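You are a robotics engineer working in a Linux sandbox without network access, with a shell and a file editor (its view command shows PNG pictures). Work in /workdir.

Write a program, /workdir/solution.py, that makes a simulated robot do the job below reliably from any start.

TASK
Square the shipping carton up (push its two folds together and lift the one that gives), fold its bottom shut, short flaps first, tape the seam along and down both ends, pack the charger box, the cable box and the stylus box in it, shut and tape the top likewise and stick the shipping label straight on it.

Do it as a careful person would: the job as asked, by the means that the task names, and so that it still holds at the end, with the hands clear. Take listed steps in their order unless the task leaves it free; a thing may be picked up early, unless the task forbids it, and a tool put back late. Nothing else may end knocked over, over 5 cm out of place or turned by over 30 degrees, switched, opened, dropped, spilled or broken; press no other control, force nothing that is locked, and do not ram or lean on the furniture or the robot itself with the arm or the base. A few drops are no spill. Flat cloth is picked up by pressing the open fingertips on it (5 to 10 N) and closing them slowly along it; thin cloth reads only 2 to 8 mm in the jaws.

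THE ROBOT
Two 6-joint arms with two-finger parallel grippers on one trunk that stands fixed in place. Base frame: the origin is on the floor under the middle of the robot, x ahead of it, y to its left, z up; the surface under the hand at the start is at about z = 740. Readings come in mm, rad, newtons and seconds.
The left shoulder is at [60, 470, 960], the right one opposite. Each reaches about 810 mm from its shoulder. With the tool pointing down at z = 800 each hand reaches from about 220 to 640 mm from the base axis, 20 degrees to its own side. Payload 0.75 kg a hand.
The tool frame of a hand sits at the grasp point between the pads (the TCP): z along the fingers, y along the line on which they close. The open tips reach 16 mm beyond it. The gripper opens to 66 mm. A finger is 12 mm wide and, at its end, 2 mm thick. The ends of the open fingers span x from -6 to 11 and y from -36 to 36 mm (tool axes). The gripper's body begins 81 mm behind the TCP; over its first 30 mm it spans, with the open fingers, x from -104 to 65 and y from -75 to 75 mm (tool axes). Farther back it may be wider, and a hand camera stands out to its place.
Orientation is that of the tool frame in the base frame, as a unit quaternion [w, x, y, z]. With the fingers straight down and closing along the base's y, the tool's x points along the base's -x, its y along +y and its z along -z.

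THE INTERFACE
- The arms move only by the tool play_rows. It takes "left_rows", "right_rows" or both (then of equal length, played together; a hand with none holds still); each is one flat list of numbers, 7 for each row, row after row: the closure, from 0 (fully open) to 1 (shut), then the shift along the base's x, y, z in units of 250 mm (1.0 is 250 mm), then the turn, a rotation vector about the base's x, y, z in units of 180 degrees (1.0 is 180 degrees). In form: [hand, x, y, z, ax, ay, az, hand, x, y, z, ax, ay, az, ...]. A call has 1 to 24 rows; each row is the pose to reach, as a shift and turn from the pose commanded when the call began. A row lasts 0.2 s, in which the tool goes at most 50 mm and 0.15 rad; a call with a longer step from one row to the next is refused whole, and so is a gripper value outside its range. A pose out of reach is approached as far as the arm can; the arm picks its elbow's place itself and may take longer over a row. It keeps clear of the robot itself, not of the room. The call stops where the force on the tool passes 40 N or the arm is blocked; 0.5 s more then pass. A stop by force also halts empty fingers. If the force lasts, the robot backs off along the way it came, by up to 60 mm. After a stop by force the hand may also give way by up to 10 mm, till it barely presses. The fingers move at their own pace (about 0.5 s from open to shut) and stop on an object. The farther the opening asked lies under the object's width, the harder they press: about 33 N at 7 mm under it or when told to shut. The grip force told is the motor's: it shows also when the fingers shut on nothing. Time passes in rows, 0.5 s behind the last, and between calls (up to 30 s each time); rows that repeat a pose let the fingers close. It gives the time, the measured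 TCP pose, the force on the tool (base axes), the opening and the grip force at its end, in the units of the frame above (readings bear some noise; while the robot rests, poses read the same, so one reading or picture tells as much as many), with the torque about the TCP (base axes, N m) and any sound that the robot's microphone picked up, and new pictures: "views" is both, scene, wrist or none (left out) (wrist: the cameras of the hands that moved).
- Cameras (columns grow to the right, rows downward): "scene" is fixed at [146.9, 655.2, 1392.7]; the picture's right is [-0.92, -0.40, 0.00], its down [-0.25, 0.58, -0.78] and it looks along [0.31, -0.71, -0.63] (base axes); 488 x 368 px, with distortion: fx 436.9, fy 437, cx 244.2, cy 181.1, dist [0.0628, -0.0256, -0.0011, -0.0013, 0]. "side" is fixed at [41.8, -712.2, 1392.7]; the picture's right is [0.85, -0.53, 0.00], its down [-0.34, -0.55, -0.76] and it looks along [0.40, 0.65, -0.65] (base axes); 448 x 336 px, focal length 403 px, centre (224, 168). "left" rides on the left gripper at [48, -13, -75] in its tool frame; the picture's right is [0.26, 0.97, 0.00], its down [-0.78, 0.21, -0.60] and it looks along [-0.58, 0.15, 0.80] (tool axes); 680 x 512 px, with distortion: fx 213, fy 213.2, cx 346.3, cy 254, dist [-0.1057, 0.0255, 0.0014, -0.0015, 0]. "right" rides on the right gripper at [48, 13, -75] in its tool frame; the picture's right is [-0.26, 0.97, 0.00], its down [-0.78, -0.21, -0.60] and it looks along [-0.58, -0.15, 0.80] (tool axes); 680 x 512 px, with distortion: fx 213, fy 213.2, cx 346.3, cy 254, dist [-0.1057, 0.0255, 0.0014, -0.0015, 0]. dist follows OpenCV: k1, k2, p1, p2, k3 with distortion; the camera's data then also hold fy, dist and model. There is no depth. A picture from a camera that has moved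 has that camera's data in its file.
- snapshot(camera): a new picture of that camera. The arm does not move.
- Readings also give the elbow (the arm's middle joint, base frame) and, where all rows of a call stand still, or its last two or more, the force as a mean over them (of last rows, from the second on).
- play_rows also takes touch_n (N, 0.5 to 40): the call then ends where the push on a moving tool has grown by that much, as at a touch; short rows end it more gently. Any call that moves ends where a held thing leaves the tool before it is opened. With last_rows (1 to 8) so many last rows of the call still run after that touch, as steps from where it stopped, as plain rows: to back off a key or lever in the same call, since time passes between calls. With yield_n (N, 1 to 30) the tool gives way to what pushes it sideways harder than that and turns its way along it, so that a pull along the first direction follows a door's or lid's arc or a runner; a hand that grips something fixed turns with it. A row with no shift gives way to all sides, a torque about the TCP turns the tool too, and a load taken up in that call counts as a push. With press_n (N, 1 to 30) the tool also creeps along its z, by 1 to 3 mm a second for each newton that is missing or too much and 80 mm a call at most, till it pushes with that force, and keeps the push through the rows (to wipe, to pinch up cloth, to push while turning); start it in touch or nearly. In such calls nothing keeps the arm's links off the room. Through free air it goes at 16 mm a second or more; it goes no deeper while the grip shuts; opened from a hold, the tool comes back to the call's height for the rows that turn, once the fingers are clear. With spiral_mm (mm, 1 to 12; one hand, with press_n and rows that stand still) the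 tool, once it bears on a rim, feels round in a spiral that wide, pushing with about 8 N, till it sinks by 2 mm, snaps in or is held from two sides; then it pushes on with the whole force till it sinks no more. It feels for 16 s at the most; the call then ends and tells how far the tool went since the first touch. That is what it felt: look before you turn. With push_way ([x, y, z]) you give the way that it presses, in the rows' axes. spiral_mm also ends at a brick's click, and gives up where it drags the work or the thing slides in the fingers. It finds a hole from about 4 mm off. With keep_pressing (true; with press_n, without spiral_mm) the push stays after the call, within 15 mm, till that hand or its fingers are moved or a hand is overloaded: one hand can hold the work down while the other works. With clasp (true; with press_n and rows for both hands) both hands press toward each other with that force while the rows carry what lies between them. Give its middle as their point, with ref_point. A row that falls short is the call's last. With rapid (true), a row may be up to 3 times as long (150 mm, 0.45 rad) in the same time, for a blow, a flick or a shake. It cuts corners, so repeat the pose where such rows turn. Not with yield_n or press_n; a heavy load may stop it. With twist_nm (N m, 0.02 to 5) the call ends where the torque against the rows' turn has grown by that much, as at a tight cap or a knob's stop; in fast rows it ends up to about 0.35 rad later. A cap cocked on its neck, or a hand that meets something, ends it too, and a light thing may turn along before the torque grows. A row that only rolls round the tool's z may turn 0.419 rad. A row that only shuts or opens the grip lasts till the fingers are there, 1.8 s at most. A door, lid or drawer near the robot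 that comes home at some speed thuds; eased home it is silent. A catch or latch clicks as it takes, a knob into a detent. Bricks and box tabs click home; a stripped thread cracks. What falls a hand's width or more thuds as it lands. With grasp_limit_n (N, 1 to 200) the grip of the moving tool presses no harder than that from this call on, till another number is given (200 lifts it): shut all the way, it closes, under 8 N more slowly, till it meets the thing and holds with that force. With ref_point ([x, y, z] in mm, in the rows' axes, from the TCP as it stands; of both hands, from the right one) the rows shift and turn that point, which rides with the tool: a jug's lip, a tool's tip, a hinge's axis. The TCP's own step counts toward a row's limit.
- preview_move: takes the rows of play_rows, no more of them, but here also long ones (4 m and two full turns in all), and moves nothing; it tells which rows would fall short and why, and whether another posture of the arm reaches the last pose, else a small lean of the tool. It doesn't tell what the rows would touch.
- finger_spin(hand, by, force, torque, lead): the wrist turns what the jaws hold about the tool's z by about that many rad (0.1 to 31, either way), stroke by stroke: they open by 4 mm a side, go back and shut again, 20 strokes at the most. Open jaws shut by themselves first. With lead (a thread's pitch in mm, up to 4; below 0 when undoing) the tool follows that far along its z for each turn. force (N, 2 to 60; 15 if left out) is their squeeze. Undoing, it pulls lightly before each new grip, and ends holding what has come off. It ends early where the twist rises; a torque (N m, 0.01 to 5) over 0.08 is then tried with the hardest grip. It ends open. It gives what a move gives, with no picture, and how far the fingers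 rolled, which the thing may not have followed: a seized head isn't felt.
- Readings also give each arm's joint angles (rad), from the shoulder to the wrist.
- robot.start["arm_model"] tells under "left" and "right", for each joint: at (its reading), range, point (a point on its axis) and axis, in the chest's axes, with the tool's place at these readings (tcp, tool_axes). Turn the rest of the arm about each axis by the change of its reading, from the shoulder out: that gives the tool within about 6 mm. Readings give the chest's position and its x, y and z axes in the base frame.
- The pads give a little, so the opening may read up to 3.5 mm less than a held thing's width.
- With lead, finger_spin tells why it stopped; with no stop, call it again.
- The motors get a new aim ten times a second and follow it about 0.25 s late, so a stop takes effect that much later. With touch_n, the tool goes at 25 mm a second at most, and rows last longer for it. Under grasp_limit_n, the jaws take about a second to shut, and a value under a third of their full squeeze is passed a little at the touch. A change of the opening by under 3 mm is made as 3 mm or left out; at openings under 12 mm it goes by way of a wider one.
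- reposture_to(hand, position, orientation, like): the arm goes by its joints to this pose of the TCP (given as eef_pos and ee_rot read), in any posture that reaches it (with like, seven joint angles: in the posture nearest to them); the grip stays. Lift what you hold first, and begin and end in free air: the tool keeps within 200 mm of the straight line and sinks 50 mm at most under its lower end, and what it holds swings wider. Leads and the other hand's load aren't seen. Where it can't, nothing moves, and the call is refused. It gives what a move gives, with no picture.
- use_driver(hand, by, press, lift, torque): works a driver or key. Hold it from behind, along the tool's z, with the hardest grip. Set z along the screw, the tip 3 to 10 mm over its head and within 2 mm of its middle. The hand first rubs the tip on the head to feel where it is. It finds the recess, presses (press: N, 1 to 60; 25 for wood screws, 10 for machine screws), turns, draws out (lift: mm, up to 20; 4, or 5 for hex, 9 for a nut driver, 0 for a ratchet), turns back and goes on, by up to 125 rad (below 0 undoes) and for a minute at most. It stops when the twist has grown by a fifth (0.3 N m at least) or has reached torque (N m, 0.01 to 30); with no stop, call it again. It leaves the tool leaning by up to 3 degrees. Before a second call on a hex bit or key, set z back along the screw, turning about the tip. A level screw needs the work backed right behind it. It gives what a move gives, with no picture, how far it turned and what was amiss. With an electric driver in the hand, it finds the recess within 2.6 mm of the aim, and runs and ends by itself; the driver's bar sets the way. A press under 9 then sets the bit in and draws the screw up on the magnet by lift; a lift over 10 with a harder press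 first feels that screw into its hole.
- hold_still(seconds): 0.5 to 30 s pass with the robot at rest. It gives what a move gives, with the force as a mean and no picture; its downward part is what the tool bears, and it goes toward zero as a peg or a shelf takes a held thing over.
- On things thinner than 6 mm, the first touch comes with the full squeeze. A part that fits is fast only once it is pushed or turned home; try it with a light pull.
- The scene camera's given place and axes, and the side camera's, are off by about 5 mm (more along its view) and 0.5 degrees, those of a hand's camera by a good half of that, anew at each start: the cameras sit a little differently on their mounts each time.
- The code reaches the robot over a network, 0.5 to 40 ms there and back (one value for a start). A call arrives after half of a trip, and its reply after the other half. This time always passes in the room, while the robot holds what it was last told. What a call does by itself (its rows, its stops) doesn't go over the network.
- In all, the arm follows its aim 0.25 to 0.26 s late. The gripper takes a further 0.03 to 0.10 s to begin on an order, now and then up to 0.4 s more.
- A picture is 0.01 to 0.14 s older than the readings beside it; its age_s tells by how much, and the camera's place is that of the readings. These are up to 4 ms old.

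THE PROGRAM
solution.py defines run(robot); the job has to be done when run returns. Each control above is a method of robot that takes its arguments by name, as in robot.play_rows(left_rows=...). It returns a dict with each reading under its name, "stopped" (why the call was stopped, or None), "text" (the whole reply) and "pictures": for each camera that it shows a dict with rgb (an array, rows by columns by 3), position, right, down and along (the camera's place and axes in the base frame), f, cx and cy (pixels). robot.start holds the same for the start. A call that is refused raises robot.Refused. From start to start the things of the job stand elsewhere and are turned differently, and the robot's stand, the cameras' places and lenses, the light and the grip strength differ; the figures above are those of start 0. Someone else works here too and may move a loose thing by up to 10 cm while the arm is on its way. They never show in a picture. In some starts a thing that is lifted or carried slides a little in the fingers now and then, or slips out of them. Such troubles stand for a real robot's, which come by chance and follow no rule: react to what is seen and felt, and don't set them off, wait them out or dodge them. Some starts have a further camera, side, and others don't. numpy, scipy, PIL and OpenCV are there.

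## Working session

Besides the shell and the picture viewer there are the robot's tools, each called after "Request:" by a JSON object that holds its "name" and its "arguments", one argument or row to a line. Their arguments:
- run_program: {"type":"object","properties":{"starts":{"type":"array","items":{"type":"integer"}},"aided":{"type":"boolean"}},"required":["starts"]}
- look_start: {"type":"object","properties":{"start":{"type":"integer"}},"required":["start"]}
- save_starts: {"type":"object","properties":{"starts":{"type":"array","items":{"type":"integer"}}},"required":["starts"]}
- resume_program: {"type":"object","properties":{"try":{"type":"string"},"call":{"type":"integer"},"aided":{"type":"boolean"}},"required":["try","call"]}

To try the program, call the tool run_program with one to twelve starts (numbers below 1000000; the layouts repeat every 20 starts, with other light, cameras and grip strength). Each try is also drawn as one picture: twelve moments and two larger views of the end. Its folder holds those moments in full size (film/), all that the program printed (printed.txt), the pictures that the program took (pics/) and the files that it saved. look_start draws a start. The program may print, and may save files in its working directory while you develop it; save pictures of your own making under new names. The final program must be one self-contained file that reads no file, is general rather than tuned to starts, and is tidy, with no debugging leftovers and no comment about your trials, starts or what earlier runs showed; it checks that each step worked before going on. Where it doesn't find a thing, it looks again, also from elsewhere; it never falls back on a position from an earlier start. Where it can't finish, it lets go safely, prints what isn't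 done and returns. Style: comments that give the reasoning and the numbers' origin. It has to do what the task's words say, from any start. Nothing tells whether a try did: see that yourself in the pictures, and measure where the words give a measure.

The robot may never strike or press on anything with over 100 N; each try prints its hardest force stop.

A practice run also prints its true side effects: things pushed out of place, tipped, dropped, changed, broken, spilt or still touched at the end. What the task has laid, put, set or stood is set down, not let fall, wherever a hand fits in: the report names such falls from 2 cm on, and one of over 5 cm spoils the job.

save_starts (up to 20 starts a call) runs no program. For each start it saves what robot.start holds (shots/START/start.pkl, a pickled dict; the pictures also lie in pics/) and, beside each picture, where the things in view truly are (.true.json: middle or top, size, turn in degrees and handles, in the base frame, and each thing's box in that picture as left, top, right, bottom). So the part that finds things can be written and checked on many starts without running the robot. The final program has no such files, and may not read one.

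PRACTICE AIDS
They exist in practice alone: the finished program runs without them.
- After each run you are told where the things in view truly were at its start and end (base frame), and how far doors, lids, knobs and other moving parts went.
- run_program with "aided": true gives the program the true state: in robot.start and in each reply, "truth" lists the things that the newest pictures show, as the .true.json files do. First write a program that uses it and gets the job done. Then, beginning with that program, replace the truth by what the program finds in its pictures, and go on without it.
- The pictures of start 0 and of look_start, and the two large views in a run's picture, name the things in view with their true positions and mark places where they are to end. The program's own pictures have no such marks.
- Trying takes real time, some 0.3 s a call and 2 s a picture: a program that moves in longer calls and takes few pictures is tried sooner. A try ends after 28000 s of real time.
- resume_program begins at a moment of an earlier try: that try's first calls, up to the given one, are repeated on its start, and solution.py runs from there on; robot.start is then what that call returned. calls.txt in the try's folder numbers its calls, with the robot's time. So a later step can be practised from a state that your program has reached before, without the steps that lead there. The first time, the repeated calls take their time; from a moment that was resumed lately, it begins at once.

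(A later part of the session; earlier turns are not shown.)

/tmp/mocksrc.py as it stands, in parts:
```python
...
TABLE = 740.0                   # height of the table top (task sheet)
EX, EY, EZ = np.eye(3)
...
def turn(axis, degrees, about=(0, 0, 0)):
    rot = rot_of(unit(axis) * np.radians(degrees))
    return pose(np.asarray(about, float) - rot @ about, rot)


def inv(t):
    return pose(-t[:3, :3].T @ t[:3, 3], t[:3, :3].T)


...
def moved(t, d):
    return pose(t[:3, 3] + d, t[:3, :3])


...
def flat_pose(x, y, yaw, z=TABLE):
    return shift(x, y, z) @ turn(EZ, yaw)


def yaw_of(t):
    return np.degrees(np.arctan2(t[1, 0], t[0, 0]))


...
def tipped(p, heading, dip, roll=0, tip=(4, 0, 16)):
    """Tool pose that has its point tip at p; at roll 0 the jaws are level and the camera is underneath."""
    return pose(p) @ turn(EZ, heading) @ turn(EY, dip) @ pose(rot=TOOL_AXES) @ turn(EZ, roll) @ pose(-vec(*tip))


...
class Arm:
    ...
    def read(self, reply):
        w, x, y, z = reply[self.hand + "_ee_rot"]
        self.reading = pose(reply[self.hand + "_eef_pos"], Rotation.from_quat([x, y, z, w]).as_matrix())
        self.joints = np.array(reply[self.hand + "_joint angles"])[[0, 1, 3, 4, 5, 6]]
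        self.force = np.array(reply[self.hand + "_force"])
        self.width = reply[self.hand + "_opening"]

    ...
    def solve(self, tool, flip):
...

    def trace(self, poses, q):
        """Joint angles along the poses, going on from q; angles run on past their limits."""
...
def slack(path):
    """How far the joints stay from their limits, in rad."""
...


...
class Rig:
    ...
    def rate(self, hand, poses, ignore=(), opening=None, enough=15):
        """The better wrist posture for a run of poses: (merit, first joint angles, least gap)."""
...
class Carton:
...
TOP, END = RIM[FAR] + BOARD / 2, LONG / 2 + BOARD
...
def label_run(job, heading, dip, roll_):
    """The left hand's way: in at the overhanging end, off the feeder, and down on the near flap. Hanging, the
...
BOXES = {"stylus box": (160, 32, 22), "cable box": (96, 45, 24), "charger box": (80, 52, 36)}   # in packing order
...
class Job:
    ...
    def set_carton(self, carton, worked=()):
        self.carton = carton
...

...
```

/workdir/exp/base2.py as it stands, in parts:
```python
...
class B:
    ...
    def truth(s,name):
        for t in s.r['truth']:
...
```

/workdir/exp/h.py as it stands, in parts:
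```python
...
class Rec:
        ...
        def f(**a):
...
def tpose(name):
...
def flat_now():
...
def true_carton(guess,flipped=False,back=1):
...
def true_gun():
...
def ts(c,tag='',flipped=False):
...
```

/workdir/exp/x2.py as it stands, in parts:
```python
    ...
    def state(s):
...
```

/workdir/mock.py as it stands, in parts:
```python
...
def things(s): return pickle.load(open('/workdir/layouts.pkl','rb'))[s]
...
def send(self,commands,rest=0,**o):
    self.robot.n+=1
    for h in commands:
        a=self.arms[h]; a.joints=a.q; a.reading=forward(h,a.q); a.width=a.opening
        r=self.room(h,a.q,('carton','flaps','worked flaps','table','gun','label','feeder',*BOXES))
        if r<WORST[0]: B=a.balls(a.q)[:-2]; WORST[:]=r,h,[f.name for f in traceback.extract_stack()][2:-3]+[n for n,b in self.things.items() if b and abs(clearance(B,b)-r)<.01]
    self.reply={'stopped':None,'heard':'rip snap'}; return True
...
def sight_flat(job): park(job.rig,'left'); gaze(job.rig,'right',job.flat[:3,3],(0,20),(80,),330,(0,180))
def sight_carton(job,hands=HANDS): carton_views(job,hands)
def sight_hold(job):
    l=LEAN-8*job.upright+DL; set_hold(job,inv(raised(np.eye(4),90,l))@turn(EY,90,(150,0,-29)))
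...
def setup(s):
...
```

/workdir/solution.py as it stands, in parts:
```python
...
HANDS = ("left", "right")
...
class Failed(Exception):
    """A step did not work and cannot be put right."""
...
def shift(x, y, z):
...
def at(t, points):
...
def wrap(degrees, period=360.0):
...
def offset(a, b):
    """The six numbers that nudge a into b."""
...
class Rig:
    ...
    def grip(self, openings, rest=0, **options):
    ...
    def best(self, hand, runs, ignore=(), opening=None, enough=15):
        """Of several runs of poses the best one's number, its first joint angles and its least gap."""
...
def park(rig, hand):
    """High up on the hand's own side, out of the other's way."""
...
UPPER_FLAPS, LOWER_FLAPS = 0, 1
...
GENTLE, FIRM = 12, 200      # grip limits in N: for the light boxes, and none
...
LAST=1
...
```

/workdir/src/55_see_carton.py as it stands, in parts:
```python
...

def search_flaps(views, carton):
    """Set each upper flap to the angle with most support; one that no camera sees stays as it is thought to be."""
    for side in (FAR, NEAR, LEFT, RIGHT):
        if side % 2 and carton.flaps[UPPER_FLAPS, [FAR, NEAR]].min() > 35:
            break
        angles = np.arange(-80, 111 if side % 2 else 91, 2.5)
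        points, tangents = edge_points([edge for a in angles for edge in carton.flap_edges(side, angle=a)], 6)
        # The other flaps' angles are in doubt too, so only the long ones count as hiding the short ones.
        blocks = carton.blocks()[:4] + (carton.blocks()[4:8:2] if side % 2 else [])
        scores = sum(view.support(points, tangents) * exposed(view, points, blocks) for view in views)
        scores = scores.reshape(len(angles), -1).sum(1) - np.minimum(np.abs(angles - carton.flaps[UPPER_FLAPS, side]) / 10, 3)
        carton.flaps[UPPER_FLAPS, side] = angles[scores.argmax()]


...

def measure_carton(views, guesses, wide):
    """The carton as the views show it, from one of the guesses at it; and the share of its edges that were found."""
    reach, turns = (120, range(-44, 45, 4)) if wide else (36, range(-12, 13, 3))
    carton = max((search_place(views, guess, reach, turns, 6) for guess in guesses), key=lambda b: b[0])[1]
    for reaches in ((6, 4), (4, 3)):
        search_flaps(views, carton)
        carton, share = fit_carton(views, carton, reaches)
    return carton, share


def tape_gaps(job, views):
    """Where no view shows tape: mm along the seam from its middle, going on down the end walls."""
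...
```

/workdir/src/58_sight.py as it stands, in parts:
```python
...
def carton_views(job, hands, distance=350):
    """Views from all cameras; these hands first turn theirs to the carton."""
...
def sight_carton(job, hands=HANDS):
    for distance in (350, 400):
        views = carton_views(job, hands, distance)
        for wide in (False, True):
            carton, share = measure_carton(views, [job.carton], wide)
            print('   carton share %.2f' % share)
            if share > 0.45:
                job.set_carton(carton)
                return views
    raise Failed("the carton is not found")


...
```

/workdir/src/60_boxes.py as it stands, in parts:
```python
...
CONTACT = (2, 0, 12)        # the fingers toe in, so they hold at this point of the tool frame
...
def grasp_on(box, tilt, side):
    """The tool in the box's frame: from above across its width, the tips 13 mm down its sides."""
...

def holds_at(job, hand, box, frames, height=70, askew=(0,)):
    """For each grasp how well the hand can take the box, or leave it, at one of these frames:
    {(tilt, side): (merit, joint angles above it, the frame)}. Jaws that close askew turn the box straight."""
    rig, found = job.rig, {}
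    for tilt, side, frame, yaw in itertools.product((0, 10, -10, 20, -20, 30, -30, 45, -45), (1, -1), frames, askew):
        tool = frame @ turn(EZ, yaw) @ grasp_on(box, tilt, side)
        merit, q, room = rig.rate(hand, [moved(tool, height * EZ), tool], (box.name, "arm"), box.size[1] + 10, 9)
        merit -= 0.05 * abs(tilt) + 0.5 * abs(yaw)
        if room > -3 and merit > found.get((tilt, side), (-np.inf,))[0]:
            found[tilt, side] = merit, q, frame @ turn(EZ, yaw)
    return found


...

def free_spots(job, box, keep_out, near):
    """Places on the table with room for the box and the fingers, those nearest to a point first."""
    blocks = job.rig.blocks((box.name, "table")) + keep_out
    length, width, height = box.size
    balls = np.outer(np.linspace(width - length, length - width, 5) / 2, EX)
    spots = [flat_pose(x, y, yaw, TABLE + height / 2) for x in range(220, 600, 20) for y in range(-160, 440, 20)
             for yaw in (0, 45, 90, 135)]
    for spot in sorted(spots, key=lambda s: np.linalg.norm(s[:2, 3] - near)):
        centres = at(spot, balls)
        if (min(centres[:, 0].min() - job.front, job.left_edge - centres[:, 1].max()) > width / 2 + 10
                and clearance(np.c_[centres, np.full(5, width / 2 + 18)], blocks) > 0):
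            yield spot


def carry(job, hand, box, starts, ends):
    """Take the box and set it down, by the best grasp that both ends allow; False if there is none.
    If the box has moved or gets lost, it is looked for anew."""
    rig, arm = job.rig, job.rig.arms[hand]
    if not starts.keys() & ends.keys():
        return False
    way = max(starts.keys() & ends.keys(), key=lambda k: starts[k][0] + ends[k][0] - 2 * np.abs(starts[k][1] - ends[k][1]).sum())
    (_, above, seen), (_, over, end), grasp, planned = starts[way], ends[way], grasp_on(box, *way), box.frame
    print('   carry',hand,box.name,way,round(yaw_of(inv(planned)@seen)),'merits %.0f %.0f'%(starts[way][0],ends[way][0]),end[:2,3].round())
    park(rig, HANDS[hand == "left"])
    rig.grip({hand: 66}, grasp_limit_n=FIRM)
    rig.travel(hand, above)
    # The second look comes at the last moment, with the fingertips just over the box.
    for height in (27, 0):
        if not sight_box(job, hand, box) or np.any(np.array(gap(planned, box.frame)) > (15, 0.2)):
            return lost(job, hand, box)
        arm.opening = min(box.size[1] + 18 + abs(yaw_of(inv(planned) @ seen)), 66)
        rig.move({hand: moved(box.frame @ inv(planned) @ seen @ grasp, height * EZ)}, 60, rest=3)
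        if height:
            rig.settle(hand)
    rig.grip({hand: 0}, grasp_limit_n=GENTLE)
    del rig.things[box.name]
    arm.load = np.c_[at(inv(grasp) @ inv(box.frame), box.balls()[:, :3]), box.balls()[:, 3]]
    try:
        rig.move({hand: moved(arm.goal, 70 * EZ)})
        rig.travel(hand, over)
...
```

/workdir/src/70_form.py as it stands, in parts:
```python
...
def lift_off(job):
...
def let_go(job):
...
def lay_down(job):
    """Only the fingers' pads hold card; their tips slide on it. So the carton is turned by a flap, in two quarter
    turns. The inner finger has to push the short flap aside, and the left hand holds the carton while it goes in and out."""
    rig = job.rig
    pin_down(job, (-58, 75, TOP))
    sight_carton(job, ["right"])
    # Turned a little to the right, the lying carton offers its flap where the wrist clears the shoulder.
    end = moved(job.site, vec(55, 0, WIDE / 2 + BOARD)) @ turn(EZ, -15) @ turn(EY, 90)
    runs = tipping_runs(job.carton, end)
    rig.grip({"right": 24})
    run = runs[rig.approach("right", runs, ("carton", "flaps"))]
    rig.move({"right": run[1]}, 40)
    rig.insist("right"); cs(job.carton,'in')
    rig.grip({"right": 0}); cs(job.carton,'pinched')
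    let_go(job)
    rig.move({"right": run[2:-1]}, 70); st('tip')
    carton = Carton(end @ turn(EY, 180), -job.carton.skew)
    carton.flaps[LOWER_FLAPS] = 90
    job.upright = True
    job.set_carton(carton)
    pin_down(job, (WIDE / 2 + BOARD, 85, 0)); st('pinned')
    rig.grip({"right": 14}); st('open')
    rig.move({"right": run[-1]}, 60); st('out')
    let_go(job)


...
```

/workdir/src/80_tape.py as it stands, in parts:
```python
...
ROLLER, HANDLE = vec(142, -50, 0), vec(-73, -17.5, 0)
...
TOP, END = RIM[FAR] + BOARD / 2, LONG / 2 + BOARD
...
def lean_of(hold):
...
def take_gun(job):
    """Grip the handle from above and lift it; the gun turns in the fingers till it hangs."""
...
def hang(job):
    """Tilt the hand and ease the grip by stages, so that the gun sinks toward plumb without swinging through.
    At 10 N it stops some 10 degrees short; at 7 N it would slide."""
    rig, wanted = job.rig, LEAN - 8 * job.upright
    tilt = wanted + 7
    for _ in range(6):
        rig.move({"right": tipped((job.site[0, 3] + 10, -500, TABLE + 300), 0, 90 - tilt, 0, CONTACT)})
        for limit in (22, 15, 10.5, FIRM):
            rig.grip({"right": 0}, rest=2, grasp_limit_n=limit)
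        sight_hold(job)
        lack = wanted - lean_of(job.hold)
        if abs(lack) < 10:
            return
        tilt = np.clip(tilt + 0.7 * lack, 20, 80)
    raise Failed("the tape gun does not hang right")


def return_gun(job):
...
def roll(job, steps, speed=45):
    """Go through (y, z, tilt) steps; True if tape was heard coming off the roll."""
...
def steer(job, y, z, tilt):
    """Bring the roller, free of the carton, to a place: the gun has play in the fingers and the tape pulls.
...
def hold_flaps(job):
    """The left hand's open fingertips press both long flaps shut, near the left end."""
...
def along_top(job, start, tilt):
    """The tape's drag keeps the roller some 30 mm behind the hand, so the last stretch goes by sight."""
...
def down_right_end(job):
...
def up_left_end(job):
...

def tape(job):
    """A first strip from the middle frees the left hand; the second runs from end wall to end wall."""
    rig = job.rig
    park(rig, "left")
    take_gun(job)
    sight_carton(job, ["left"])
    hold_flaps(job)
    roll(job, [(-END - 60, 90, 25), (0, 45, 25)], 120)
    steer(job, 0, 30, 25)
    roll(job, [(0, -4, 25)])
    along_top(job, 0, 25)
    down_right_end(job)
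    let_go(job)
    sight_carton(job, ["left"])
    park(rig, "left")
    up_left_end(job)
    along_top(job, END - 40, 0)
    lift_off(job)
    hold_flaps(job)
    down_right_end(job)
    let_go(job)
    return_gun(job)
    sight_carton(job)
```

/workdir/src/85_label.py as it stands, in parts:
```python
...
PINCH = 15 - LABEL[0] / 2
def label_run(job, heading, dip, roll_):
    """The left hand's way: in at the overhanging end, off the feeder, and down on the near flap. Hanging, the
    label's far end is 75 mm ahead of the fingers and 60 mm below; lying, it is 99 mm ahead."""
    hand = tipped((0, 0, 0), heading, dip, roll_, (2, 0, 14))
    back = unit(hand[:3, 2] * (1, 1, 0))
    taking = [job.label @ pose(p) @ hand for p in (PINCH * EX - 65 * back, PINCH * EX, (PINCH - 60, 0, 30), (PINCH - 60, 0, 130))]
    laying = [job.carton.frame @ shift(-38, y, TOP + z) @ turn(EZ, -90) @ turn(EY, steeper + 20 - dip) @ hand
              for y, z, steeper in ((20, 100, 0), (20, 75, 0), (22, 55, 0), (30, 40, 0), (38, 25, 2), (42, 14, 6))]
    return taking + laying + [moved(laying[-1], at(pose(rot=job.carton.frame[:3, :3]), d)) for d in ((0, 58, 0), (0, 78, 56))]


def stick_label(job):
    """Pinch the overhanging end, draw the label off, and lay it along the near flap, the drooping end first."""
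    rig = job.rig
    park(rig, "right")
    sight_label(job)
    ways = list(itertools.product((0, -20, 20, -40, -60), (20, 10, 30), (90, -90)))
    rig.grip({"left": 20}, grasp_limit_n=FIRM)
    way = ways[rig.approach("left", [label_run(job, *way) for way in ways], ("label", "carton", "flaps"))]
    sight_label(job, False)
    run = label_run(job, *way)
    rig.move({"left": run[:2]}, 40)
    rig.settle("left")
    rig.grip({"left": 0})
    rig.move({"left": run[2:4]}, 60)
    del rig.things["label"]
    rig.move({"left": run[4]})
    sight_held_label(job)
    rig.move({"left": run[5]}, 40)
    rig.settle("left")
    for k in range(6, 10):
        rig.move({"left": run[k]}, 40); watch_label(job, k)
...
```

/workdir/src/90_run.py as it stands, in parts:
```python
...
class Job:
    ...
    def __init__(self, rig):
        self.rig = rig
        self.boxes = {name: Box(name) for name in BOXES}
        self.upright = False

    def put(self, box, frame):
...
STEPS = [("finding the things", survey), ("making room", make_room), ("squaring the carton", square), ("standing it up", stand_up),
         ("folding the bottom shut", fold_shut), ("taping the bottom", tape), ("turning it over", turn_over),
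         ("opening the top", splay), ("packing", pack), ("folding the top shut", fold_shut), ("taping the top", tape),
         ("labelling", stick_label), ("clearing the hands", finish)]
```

```bash
cd /workdir && python3 - <<'E'
s=open('src/60_boxes.py').read()
a=s.index('def holds_at'); b=s.index('def free_spots')
s=s[:a]+'''def holds_at(job, hand, box, frames, height=70, askew=((0, 0),)):
    """For each grasp how well the hand can take the box, or leave it, at one of these frames: {(tilt, side):
    (merit, joint angles above it, the frame, the opening)}. Jaws that close askew turn the box their way."""
    rig, found = job.rig, {}
    for tilt, side, frame, (yaw, lean) in itertools.product((0, 10, -10, 20, -20, 30, -30, 45, -45), (1, -1), frames, askew):
        frame, opening = frame @ turn(EZ, yaw) @ turn(EX, lean), min(box.size[1] + 16 + abs(yaw), 66)
        tool = frame @ grasp_on(box, tilt, side)
        merit, q, room = rig.rate(hand, [moved(tool, height * EZ), tool], (box.name, "arm"), opening - 9 * (height > 70), 9)
        merit -= 0.05 * abs(tilt) + 0.5 * abs(yaw)
        if room > -3 and merit > found.get((tilt, side), (-np.inf,))[0]:
            found[tilt, side] = merit, q, frame, opening
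    return found


def pickups(job, hand, box):
    return holds_at(job, hand, box, [box.frame]) or holds_at(
        job, hand, box, [box.frame], askew=((0, 12), (0, -12), (25, 0), (-25, 0), (25, 8), (-25, 8), (25, -8), (-25, -8)))


'''+s[b:]
s=s.replace("(_, above, seen), (_, over, end), grasp, planned","(_, above, seen, opening), (_, over, end, _), grasp, planned")
s=s.replace("        arm.opening = min(box.size[1] + 18 + abs(yaw_of(inv(planned) @ seen)), 66)\n","        arm.opening = opening\n")
open('src/60_boxes.py','w').write(s)
s=open('src/85_label.py').read()
s=s.replace("(PINCH * EX - 65 * back, PINCH * EX, (PINCH - 60, 0, 30), (PINCH - 60, 0, 130))","(PINCH * EX - 35 * back, PINCH * EX, (PINCH - 25, 0, 35), (PINCH - 25, 0, 130))")
s=s.replace("(0, -20, 20, -40, -60), (20, 10, 30)","(0, -15, 15, -30), (20, 10, 30, 40)")
open('src/85_label.py','w').write(s)
s=open('src/80_tape.py').read()
s=s.replace("tipped((job.site[0, 3] + 10, -500, TABLE + 300), 0, 90 - tilt, 0, CONTACT)","tipped((job.site[0, 3] - 10, -520, TABLE + 310), 0, 90 - tilt, 0, CONTACT)")
open('src/80_tape.py','w').write(s)
s=open('mock.py').read()
s=s.replace("[f.name for f in traceback.extract_stack()][2:-3]","['%s:%d'%(f.name,f.lineno) for f in traceback.extract_stack() if f.name[0]!='<'][:-4][-3:]")
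open('mock.py','w').write(s)
E
export OMP_NUM_THREADS=1; python3 mock.py 0 8 9 > /tmp/m1.txt & sleep 1; python3 mock.py 10 11 15; wait; cat /tmp/m1.txt; grep carry /tmp/mock10.txt /tmp/mock15.txt /tmp/mock11.txt
```

```text
10 14s ok ["taping the top 0 right ['tape:1964', 'roll:1889']"]
11 14s labelling: Failed('the left hand has no room') in ['stick_label', 'approach'] ["standing it up 8 right ['stand_up:1585', 'robot']", "folding the top shut 5 left ['fold_shut:1714', 'push_flaps:1656']", "taping the top 0 right ['tape:1964', 'roll:1889']"]
15 13s ok ["making room 1 left ['clear_away:1428', 'put_aside:1419', 'carry:1381', 'robot']", "standing it up 8 right ['stand_up:1585', 'robot']", "packing 7 right ['pack:1454', 'carry:1381', 'robot']", "taping the top 0 right ['tape:1964', 'roll:1889']", "labelling 6 left ['stick_label:2005', 'robot']"]
0 13s ok ["standing it up 8 right ['stand_up:1585', 'robot']", "taping the top 0 right ['tape:1964', 'roll:1889']"]
8 12s ok ["standing it up 8 right ['stand_up:1585', 'robot']", "packing -2 left ['pack:1454', 'put_aside:1419', 'carry:1381', 'robot']", "taping the top 0 right ['tape:1964', 'roll:1889']"]
9 13s ok ["standing it up 8 right ['stand_up:1585', 'robot']", "packing 7 right ['pack:1454', 'carry:1381', 'robot']", "taping the top 0 right ['tape:1964', 'roll:1889']", "labelling 3 left ['stick_label:2005', 'robot']"]
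/tmp/mock10.txt:   carry left stylus box (0, -1) 0 merits 15 15 [360. 260.]
/tmp/mock10.txt:   carry right cable box (-30, 1) 25 merits -7 13 [320.   0.]
/tmp/mock10.txt:   carry left cable box (0, 1) 0 merits 15 11 [420. 200.]
/tmp/mock10.txt:   carry left stylus box (10, -1) 0 merits 15 15 [320.   0.]
/tmp/mock10.txt:   carry right stylus box (-10, 1) 0 merits 14 6 [ 359. -217.]
/tmp/mock10.txt:   carry left cable box (0, 1) 0 merits 15 15 [320.   0.]
/tmp/mock10.txt:   carry right cable box (10, -1) 0 merits 13 7 [ 411. -207.]
/tmp/mock10.txt:   carry left charger box (0, -1) 0 merits 15 15 [320.   0.]
/tmp/mock10.txt:   carry right charger box (10, -1) 0 merits 13 13 [ 385. -212.]
/tmp/mock15.txt:   carry left stylus box (0, 1) 0 merits 7 15 [300. 260.]
/tmp/mock15.txt:   carry left charger box (-45, 1) 0 merits 12 12 [400. 200.]
/tmp/mock15.txt:   carry left stylus box (10, 1) 0 merits 15 15 [260.   0.]
/tmp/mock15.txt:   carry right stylus box (0, 1) 0 merits 14 5 [ 359. -217.]
/tmp/mock15.txt:   carry left cable box (0, 1) 0 merits 15 15 [260.   0.]
/tmp/mock15.txt:   carry right cable box (10, -1) 0 merits 13 7 [ 411. -207.]
/tmp/mock15.txt:   carry left charger box (0, 1) 0 merits 15 15 [260.   0.]
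/tmp/mock15.txt:   carry right charger box (-10, 1) 0 merits 11 13 [ 385. -212.]
/tmp/mock11.txt:   carry left stylus box (30, -1) 25 merits -15 10 [300. 320.]
/tmp/mock11.txt:   carry left charger box (0, 1) 0 merits 15 15 [360. 240.]
/tmp/mock11.txt:   carry left stylus box (0, 1) 0 merits 15 15 [260.   0.]
/tmp/mock11.txt:   carry right stylus box (-10, 1) 0 merits 14 6 [ 359. -217.]
/tmp/mock11.txt:   carry left cable box (0, -1) 0 merits 15 14 [260.   0.]
/tmp/mock11.txt:   carry right cable box (10, -1) 0 merits 14 7 [ 411. -207.]
/tmp/mock11.txt:   carry left charger box (0, -1) 0 merits 15 14 [260.   0.]
/tmp/mock11.txt:   carry right charger box (10, -1) 0 merits 14 13 [ 385. -212.]
```

```bash
cd /workdir && sed -n '1960,1965p' /tmp/mocksrc.py; cat > /tmp/a.py <<'E'
import sys; sys.path.insert(0,'/workdir')
import mock; from mock import *
job=setup(11); g=job.rig; job.site=flat_pose(385,-212,10); job.upright=True
c=Carton(moved(job.site,TOP*EZ)); c.flaps[:]=90; job.set_carton(c); a=g.arms['left']
for n in BOXES: del g.things[n]
for way in itertools.product((0,-15,-30,-45),(10,20,30,40),(90,-90)):
    run=label_run(job,*way); o=[]
    for flip in (0,1):
        P=a.trace(run,a.solve(run[0],flip)); o.append('sl %s w%.2f gap %s'%(np.array([slack(q) for q in P])[[0,3,4,9]].round(2),np.abs(P[:,4]).min(),[round(g.room('left',q,('label','carton','flaps'),20)) for q in P[[0,1,3,9]]]))
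    print(way,*o)
E
python3 /tmp/a.py | cut -c1-170
```

```text
    sight_carton(job, ["left"])
    hold_flaps(job)
    roll(job, [(-END - 60, 90, 25), (0, 45, 25)], 120)
    steer(job, 0, 30, 25)
    roll(job, [(0, -4, 25)])
    along_top(job, 0, 25)
(0, 10, 90) sl [0.4 0.7 0.4 0.4] w0.29 gap [-38, -34, 49, 66] sl [ 0.4  0.4 -0.3 -0.5] w0.29 gap [-38, -34, 49, 66]
(0, 10, -90) sl [ 0.4  0.7 -0.2 -0.5] w0.30 gap [-38, -34, 49, 64] sl [0.4 0.4 0.4 0.4] w0.30 gap [-38, -34, 49, 64]
(0, 20, 90) sl [0.5 0.8 0.4 0.4] w0.29 gap [-33, -32, 70, 66] sl [ 0.5  0.5 -0.3 -0.5] w0.29 gap [-33, -32, 70, 66]
(0, 20, -90) sl [ 0.5  0.6 -0.2 -0.5] w0.30 gap [-33, -32, 70, 64] sl [0.5 0.5 0.4 0.4] w0.30 gap [-33, -32, 70, 64]
(0, 30, 90) sl [0.6 0.9 0.4 0.4] w0.29 gap [-37, -35, 93, 66] sl [ 0.6  0.5 -0.3 -0.5] w0.29 gap [-37, -35, 93, 66]
(0, 30, -90) sl [ 0.6  0.5 -0.2 -0.5] w0.30 gap [-37, -35, 93, 64] sl [0.6 0.6 0.4 0.4] w0.30 gap [-37, -35, 93, 64]
(0, 40, 90) sl [0.7 1.  0.4 0.4] w0.29 gap [-16, -16, 114, 66] sl [ 0.7  0.3 -0.3 -0.5] w0.29 gap [-16, -16, 114, 66]
(0, 40, -90) sl [ 0.7  0.3 -0.2 -0.5] w0.30 gap [-16, -16, 114, 64] sl [0.7 0.7 0.4 0.4] w0.30 gap [-16, -16, 114, 64]
(-15, 10, 90) sl [0.5 0.9 0.3 0.3] w0.62 gap [-38, -34, 49, 63] sl [ 0.5  0.6 -0.1 -0.2] w0.62 gap [-38, -34, 49, 63]
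(-15, 10, -90) sl [ 0.5  0.8 -0.1 -0.2] w0.63 gap [-38, -34, 49, 64] sl [0.5 0.6 0.3 0.3] w0.63 gap [-38, -34, 49, 64]
(-15, 20, 90) sl [0.6 1.  0.3 0.3] w0.60 gap [-33, -32, 70, 63] sl [ 0.6  0.7 -0.1 -0.3] w0.60 gap [-33, -32, 70, 63]
(-15, 20, -90) sl [ 0.6  0.7 -0.1 -0.2] w0.61 gap [-33, -29, 70, 64] sl [0.6 0.7 0.3 0.3] w0.61 gap [-33, -29, 70, 64]
(-15, 30, 90) sl [0.7 1.  0.3 0.3] w0.58 gap [-37, -33, 93, 63] sl [ 0.7  0.5 -0.2 -0.3] w0.58 gap [-37, -33, 93, 63]
(-15, 30, -90) sl [ 0.7  0.5 -0.1 -0.3] w0.58 gap [-37, -29, 93, 65] sl [0.7 0.8 0.3 0.3] w0.58 gap [-37, -29, 93, 65]
(-15, 40, 90) sl [0.8 1.  0.4 0.3] w0.54 gap [-16, -16, 114, 64] sl [ 0.7  0.2 -0.2 -0.4] w0.54 gap [-16, -16, 114, 64]
(-15, 40, -90) sl [ 0.7  0.2 -0.2 -0.3] w0.55 gap [-16, -16, 114, 65] sl [0.8 0.9 0.4 0.3] w0.55 gap [-16, -16, 114, 65]
(-30, 10, 90) sl [ 0.5  0.7 -0.1  0.1] w0.97 gap [-38, -34, 49, 66] sl [ 0.5  0.7 -0.1 -0. ] w0.97 gap [-38, -34, 49, 66]
(-30, 10, -90) sl [ 0.5  0.7 -0.2  0. ] w0.97 gap [-38, -34, 49, 70] sl [ 0.5  0.7 -0.2  0.1] w0.97 gap [-38, -34, 49, 70]
(-30, 20, 90) sl [ 0.7  0.8 -0.1  0.1] w0.92 gap [-33, -22, 70, 68] sl [ 0.7  0.8 -0.1 -0.1] w0.92 gap [-33, -22, 70, 68]
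(-30, 20, -90) sl [ 0.7  0.8 -0.1 -0.1] w0.91 gap [-33, -15, 70, 72] sl [ 0.7  0.8 -0.1  0.1] w0.91 gap [-33, -15, 70, 72]
(-30, 30, 90) sl [0.7 0.8 0.  0.1] w0.75 gap [-37, -22, 93, 69] sl [ 0.7  0.5 -0.1 -0.2] w0.75 gap [-37, -22, 93, 69]
(-30, 30, -90) sl [ 0.7  0.5 -0.  -0.2] w0.75 gap [-37, -15, 93, 74] sl [ 0.7  0.8 -0.   0.1] w0.75 gap [-37, -15, 93, 74]
(-30, 40, 90) sl [0.8 0.9 0.1 0.2] w0.60 gap [-16, -14, 114, 70] sl [ 0.8  0.1 -0.1 -0.3] w0.60 gap [-16, -14, 114, 70]
(-30, 40, -90) sl [ 0.8  0.1 -0.1 -0.3] w0.59 gap [-16, -9, 114, 75] sl [0.8 0.9 0.1 0.2] w0.59 gap [-16, -9, 114, 75]
(-45, 10, 90) sl [ 0.5  0.6 -0.9 -0.8] w1.00 gap [-34, -28, 49, 114] sl [ 0.4  0.6 -0.9 -0.8] w1.00 gap [-34, -28, 49, 114]
(-45, 10, -90) sl [ 0.4  0.6 -0.9 -0.8] w1.00 gap [-34, -28, 49, 115] sl [ 0.4  0.6 -0.9 -0.8] w1.00 gap [-34, -28, 49, 115]
(-45, 20, 90) sl [ 0.5  0.7 -0.9 -0.8] w0.72 gap [-29, -6, 70, 118] sl [ 0.6  0.7 -0.9 -0.8] w0.72 gap [-29, -6, 70, 118]
(-45, 20, -90) sl [ 0.4  0.6 -0.9 -0.8] w0.71 gap [-19, -4, 71, 119] sl [ 0.6  0.6 -0.9 -0.8] w0.71 gap [-19, -4, 71, 119]
(-45, 30, 90) sl [ 0.5  0.7 -0.8 -0.7] w0.48 gap [-29, -4, 93, 120] sl [ 0.6  0.6 -0.8 -0.7] w0.48 gap [-29, -4, 93, 120]
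(-45, 30, -90) sl [ 0.5  0.6 -0.8 -0.7] w0.47 gap [-19, 6, 93, 121] sl [ 0.6  0.7 -0.8 -0.7] w0.47 gap [-19, 6, 93, 121]
(-45, 40, 90) sl [ 0.6  0.8 -0.7 -0.6] w0.38 gap [-16, 1, 114, 119] sl [ 0.7 -0.1 -0.7 -0.6] w0.38 gap [-16, 1, 114, 119]
(-45, 40, -90) sl [ 0.6 -0.1 -0.7 -0.6] w0.37 gap [-12, 7, 115, 121] sl [ 0.7  0.8 -0.7 -0.6] w0.37 gap [-12, 7, 115, 121]
```

```bash
cd /workdir && df -h . | tail -1 && du -sh runs && python3 - <<'E'
s=open('src/85_label.py').read()
s=s.replace('''    ways = list(itertools.product((0, -15, 15, -30), (20, 10, 30, 40), (90, -90)))
    rig.grip({"left": 20}, grasp_limit_n=FIRM)
''','''    rig.grip({"left": 20}, grasp_limit_n=FIRM)
    # The flatter the fingers, the less they bend the label; near the robot's platform they have to be steep.
    for dip in (20, 30, 42, 54):
        ways = list(itertools.product((0, -15, 15, -30), (dip,), (90, -90)))
        if rig.best("left", [label_run(job, *way) for way in ways], ("label", "carton", "flaps"))[2] > 3:
            break
''')
open('src/85_label.py','w').write(s)
s=open('src/80_tape.py').read()
a=s.index('def tape(job)')
s=s[:a]+'''def tack(job):
    """A first strip from the middle to the right end holds the flaps, which frees the left hand."""
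    for _ in range(4):
        views = sight_carton(job, ["left"])
        if job.taped or sum(-100 < s < -10 for s in tape_gaps(job, views)) < 3:
            job.taped = True
            return
        hold_flaps(job)
        roll(job, [(-END - 60, 90, 25), (0, 45, 25)], 120)
        steer(job, 0, 30, 25)
        roll(job, [(0, -4, 25)])
        along_top(job, 0, 25)
        down_right_end(job)
        let_go(job)
    raise Failed("the tape does not hold the flaps")


def tape(job):
    """Tack the flaps, then run a strip from end wall to end wall, till the pictures show no gap in it."""
    for _ in range(3):
        park(job.rig, "left")
        take_gun(job)
        tack(job)
        park(job.rig, "left")
        up_left_end(job)
        along_top(job, END - 40, 0)
        lift_off(job)
        hold_flaps(job)
        down_right_end(job)
        let_go(job)
        return_gun(job)
        gaps = tape_gaps(job, sight_carton(job)); print('   gaps', gaps)
        if not len(gaps):
            return
    raise Failed("the tape has gaps")
'''
open('src/80_tape.py','w').write(s)
s=open('src/70_form.py').read()
s=s.replace("    job.upright = True\n","    job.upright, job.taped = True, False\n")
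open('src/70_form.py','w').write(s)
s=open('src/90_run.py').read()
s=s.replace("        self.upright = False\n","        self.upright = False        # the carton has been turned on to its bottom\n        self.taped = False          # tape holds its upper flaps shut\n")
open('src/90_run.py','w').write(s)
s=open('src/55_see_carton.py').read()
s=s.replace("def measure_carton(views, guesses, wide):","def measure_carton(views, guesses, wide, taped):").replace("        search_flaps(views, carton)\n        carton, share","        if not taped:\n            search_flaps(views, carton)\n        carton, share")
open('src/55_see_carton.py','w').write(s)
s=open('src/58_sight.py').read()
s=s.replace("[job.carton], wide)","[job.carton], wide, job.taped)").replace("            if share > 0.45:\n","            if share > 0.45:\n                carton.flaps[UPPER_FLAPS] = 90 if job.taped else carton.flaps[UPPER_FLAPS]\n")
open('src/58_sight.py','w').write(s)
s=open('mock.py').read()
s=s.replace("def sight_carton(job,hands=HANDS): carton_views(job,hands)","def sight_carton(job,hands=HANDS): carton_views(job,hands)\ndef tape_gaps(job,v): return [] if job.carton.flaps[0,0]==90 else [-50]*9")
open('mock.py','w').write(s)
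E
cat > exp/chk.py <<'E'

# ---- harness: real perception, errors against the truth are logged only
SEEN=[]; _look=look
def look(rig,name):
    v=_look(rig,name); SEEN.append(v); return v
def record(job,kind,views,**k):
    g=job.rig; V=[]
    for v in views:
        d={a:b for a,b in vars(v).items() if a not in('rgb','log','free','tones','likeness','grain','coarse','depth')}; d['png']=cv2.imencode('.png',v.rgb.astype(np.uint8))[1]; d['fpng']=cv2.imencode('.png',v.free)[1]; V.append(d)
    with open('data.pkl','ab') as f: pickle.dump(dict(k,kind=kind,n=g.robot.n,views=V,truth=g.robot.truth),f)
def state_of(job):
    import copy; g=job.rig
    return copy.deepcopy(dict(job={a:b for a,b in vars(job).items() if a not in('rig','boxes','carton')},boxes={n:vars(b) for n,b in job.boxes.items()},carton=vars(job.carton) if hasattr(job,'carton') else None,things=g.things,fixed=g.fixed))
def _err(F,G,per=360): d=inv(G)@F; return 'err %.0f %.0f %.1f'%(d[0,3],d[1,3],wrap(yaw_of(d),per))
def _report(job,name,a):
    T=job.rig.robot.truth
    if not T: return ''
    if name=='survey': return 'front %.0f left %.0f '%(job.front,job.left_edge)+' | '.join([_err(job.flat,flat_now()),_err(job.gun,tpose('red tape gun')@shift(0,2,0)),_err(job.label,tpose('shipping label')@turn(EZ,90))]+[_err(b.frame,tpose(b.name),180) for b in job.boxes.values()])
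    if name in('sight_box','find_box'): return _err(a[-1].frame,tpose(a[-1].name),180)+' '+str(a[-1].size)
    if name=='sight_flat': return _err(job.flat,flat_now())
    if name=='sight_gun': return _err(job.gun,tpose('red tape gun')@shift(0,2,0))
    if name=='sight_label': return _err(job.label,tpose('shipping label')@turn(EZ,90))
    if name=='sight_hold':
        G=true_gun(); F=job.rig.arms['right'].tool@job.hold; return 'lean %.1f (%.1f) handle %s roller err %s'%(lean_of(job.hold),lean_of(inv(job.rig.arms['right'].tool)@G),at(job.hold,HANDLE).round(),(at(inv(G)@F,ROLLER)-ROLLER).round())
    if name=='sight_carton':
        c=job.carton; t=true_carton(c,job.upright,4); return '%s y%.0f err %s skew %.0f (%.0f) %s (%s)'%(c.frame[:3,3].round(),yaw_of(c.frame),(offset(t.frame,c.frame)*(1,1,1,57,57,57)).round().astype(int),c.skew,t.skew,c.flaps[0].round().astype(int),t.flaps[0].round().astype(int))
    return ''
def _wrap(name):
    f=globals()[name]
    def g(job,*a):
        SEEN.clear(); S=state_of(job)
        try: r=f(job,*a)
        finally:
            if RECORD or sys.exc_info()[0]: record(job,name,SEEN,args=[getattr(x,'name',x) for x in a],arms={h:dict(vars(job.rig.arms[h])) for h in HANDS},**S)
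        try: print('#%d'%job.rig.robot.n,name,_report(job,name,a))
        except Exception as e: print('#%d'%job.rig.robot.n,name,'no report',repr(e))
        return r
    globals()[name]=g
RECORD=True
for _n in('survey','sight_box','find_box','sight_flat','sight_gun','sight_label','sight_hold','sight_carton','sight_held_label'): _wrap(_n)
STEPS[0]=(STEPS[0][0],survey)
def watch_gun(job,tag):
    if job.rig.robot.truth: ts(job.carton,str(tuple(x if isinstance(x,str) else int(x) for x in tag)),job.upright)
def watch_label(job,tag):
    g=job.rig
    if not g.robot.truth: return
    t=g.robot.truth['shipping label']; a=g.arms['left']; c=true_carton(job.carton,True)
    print('#%d'%g.robot.n,tag,'e',offset(a.goal,a.tool)[:3].round(),'label',(at(inv(c.frame),t['centre'])-(0,0,TOP)).round(),'yaw',t['yaw']-round(yaw_of(c.frame)),'tilt',t['tilt'],np.array(t['foot_top_z'])-845,c.frame[:2,3].round())
E
cat > go <<'E'
#!/bin/bash
# go LAST [state.pkl] : build the pipeline (steps < LAST) with the logging harness (real perception)
cd /workdir
{ cat src/*.py exp/h.py exp/go.py exp/chk.py $MORE; echo "LAST=$1"; python3 -c "
import sys
print('STATE=',repr(open(sys.argv[1],'rb').read()) if len(sys.argv)>1 else None)" $2; } > solution.py
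python3 -m py_compile solution.py && rm -rf __pycache__
E
cat o; python3 mock.py 11; ./go 13
```

```text
/dev/vda        252G  3.6G   78G   5% /
2.0G	runs
#!/bin/bash
cd /workdir; D=$(ls -d runs/* | tail -1); echo $D; cat $D/out.txt
11 14s labelling: Failed('the left hand has no room') in ['stick_label', 'approach'] ["standing it up 8 right ['stand_up:1587', 'robot']", "folding the top shut 5 left ['fold_shut:1716', 'push_flaps:1658']", "taping the top 0 right ['tape:1979', 'tack:1967', 'roll:1891']"]
```

Request:
{"name": "run_program", "arguments": {
  "starts": [0],
  "aided": true
}}

```text
start 0: the program ran to its end; ended at 166 s after 73 calls; force stops 0; side effects: none; picture: runs/080_start0/film.png
truly, at the start (base frame, mm): shipping carton middle [375.0, -110.0, 742.0], turned -92.0 degrees; charger box middle [419.0, 226.0, 758.0], turned 76.0 degrees; shipping carton inside top [331.0, -108.0, 818.0], turned -92.0 degrees; cable box middle [403.0, 78.0, 752.0], turned -49.0 degrees; stylus box middle [281.0, 178.0, 751.0], turned -80.0 degrees; shipping label middle [585.0, 111.0, 815.0], turned -67.0 degrees; shipping carton left bottom flap middle [292.0, -72.0, 748.0], turned to 0.0 degrees (shut 90.0, open 0.0); shipping carton front bottom flap middle [287.0, -107.0, 742.0], turned to 0.0 degrees (shut 90.0, open 0.0); shipping carton left wall middle [377.0, -75.0, 748.0], turned to 2.0 degrees (shut 90.0, open 0.0); shipping carton back bottom flap middle [281.0, -257.0, 751.0], turned to 0.0 degrees (shut 90.0, open 0.0); shipping carton back wall middle [369.0, -260.0, 751.0], turned to 178.0 degrees (shut 90.0, open 0.0); shipping carton left top flap middle [461.0, -78.0, 748.0], turned to 0.0 degrees (shut 90.0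, open 0.0); shipping carton right bottom flap middle [283.0, -292.0, 744.0], turned to -0.0 degrees (shut 90.0, open 0.0); shipping carton front top flap middle [464.0, -114.0, 742.0], turned to 0.0 degrees (shut 90.0, open 0.0); shipping carton right wall middle [368.0, -295.0, 744.0], turned to 2.0 degrees (shut 90.0, open 0.0); shipping carton back top flap middle [458.0, -263.0, 751.0], turned to 0.0 degrees (shut 90.0, open 0.0)
truly, at the end (base frame, mm): shipping carton middle [375.0, -110.0, 742.0], turned -92.0 degrees; charger box middle [419.0, 226.0, 758.0], turned 76.0 degrees; shipping carton inside top [331.0, -108.0, 818.0], turned -92.0 degrees; cable box middle [403.0, 78.0, 752.0], turned -49.0 degrees; stylus box middle [281.0, 178.0, 751.0], turned -80.0 degrees; shipping label middle [585.0, 111.0, 815.0], turned -67.0 degrees; shipping carton right bottom flap middle [283.0, -292.0, 744.0], turned to -0.0 degrees (shut 90.0, open 0.0); shipping carton right wall middle [368.0, -295.0, 744.0], turned to 2.0 degrees (shut 90.0, open 0.0); shipping carton back bottom flap middle [281.0, -257.0, 751.0], turned to 0.0 degrees (shut 90.0, open 0.0); shipping carton back wall middle [369.0, -260.0, 751.0], turned to 178.0 degrees (shut 90.0, open 0.0); shipping carton back top flap middle [458.0, -263.0, 751.0], turned to 0.0 degrees (shut 90.0, open 0.0)
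truly, parts that move: shipping carton left bottom flap turns from 90 (shut) to 0 (open) degrees: 0 at the start, 0 to 0 on the way, 0 at the end; shipping carton front bottom flap turns from 90 (shut) to 0 (open) degrees: 0 at the start, 0 to 0 on the way, 0 at the end; shipping carton left wall turns from 90 (shut) to 0 (open) degrees: 2 at the start, 2 to 2 on the way, 2 at the end; shipping carton back bottom flap turns from 90 (shut) to 0 (open) degrees: 0 at the start, 0 to 0 on the way, 0 at the end; shipping carton back wall turns from 90 (shut) to 0 (open) degrees: 178 at the start, 178 to 178 on the way, 178 at the end; shipping carton left top flap turns from 90 (shut) to 0 (open) degrees: 0 at the start, 0 to 0 on the way, 0 at the end; shipping carton right bottom flap turns from 90 (shut) to 0 (open) degrees: -0 at the start, -0 to -0 on the way, -0 at the end; shipping carton front top flap turns from 90 (shut) to 0 (open) degrees: 0 at the start, 0 to 0 on the way, 0 at the end
EXC
```

```bash
cd /workdir && sed -i 's/itertools.product((0,-15,-30,-45),(10,20,30,40),(90,-90))/itertools.product((0,-15,-25),(50,56,62),(90,-90))/' /tmp/a.py && python3 /tmp/a.py | cut -c1-170
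```

```text
(0, 50, 90) sl [0.8 1.  0.4 0.4] w0.29 gap [5, 5, 124, 66] sl [ 0.5  0.1 -0.3 -0.5] w0.29 gap [5, 5, 124, 66]
(0, 50, -90) sl [ 0.5  0.1 -0.2 -0.5] w0.30 gap [5, 5, 124, 64] sl [0.8 0.7 0.4 0.4] w0.30 gap [5, 5, 124, 64]
(0, 56, 90) sl [0.8 1.  0.4 0.4] w0.29 gap [16, 4, 129, 66] sl [ 0.3 -0.  -0.3 -0.5] w0.29 gap [16, 4, 129, 66]
(0, 56, -90) sl [ 0.3 -0.  -0.2 -0.5] w0.30 gap [16, 4, 129, 64] sl [0.7 0.6 0.4 0.4] w0.30 gap [16, 4, 129, 64]
(0, 62, 90) sl [0.8 1.  0.4 0.4] w0.29 gap [22, 3, 130, 66] sl [ 0.1 -0.1 -0.3 -0.5] w0.29 gap [22, 3, 130, 66]
(0, 62, -90) sl [ 0.1 -0.1 -0.2 -0.5] w0.30 gap [22, 3, 130, 64] sl [0.6 0.4 0.4 0.4] w0.30 gap [22, 3, 130, 64]
(-15, 50, 90) sl [0.8 1.  0.4 0.3] w0.50 gap [5, 5, 125, 64] sl [ 0.4 -0.1 -0.2 -0.4] w0.50 gap [5, 5, 125, 64]
(-15, 50, -90) sl [ 0.4 -0.1 -0.2 -0.4] w0.51 gap [5, 5, 124, 65] sl [0.8 0.7 0.4 0.3] w0.51 gap [5, 5, 124, 65]
(-15, 56, 90) sl [0.9 1.  0.4 0.3] w0.47 gap [17, 4, 129, 64] sl [ 0.2 -0.2 -0.3 -0.5] w0.47 gap [17, 4, 129, 64]
(-15, 56, -90) sl [ 0.2 -0.2 -0.3 -0.4] w0.48 gap [17, 4, 129, 65] sl [0.9 0.6 0.4 0.3] w0.48 gap [17, 4, 129, 65]
(-15, 62, 90) sl [0.9 1.  0.4 0.3] w0.44 gap [25, 3, 130, 64] sl [-0.  -0.4 -0.3 -0.5] w0.44 gap [25, 3, 130, 64]
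(-15, 62, -90) sl [-0.  -0.4 -0.3 -0.5] w0.45 gap [23, 3, 130, 65] sl [0.7 0.4 0.4 0.3] w0.45 gap [23, 3, 130, 65]
(-25, 50, 90) sl [0.9 1.  0.3 0.3] w0.51 gap [5, 5, 127, 67] sl [ 0.4 -0.2 -0.2 -0.4] w0.51 gap [5, 5, 127, 67]
(-25, 50, -90) sl [ 0.5 -0.2 -0.2 -0.4] w0.51 gap [5, 5, 125, 71] sl [0.9 0.7 0.3 0.3] w0.51 gap [5, 5, 125, 71]
(-25, 56, 90) sl [0.9 1.  0.3 0.3] w0.49 gap [17, 4, 129, 67] sl [ 0.1 -0.4 -0.3 -0.5] w0.49 gap [17, 4, 129, 67]
(-25, 56, -90) sl [ 0.1 -0.4 -0.3 -0.4] w0.48 gap [17, 4, 129, 71] sl [0.9 0.5 0.3 0.3] w0.48 gap [17, 4, 129, 71]
(-25, 62, 90) sl [0.9 1.  0.4 0.3] w0.52 gap [28, 3, 130, 66] sl [0.  0.4 0.2 0.3] w0.52 gap [28, 3, 130, 66]
(-25, 62, -90) sl [0.  0.4 0.2 0.3] w0.51 gap [26, 3, 130, 70] sl [0.7 0.4 0.4 0.3] w0.51 gap [26, 3, 130, 70]
```

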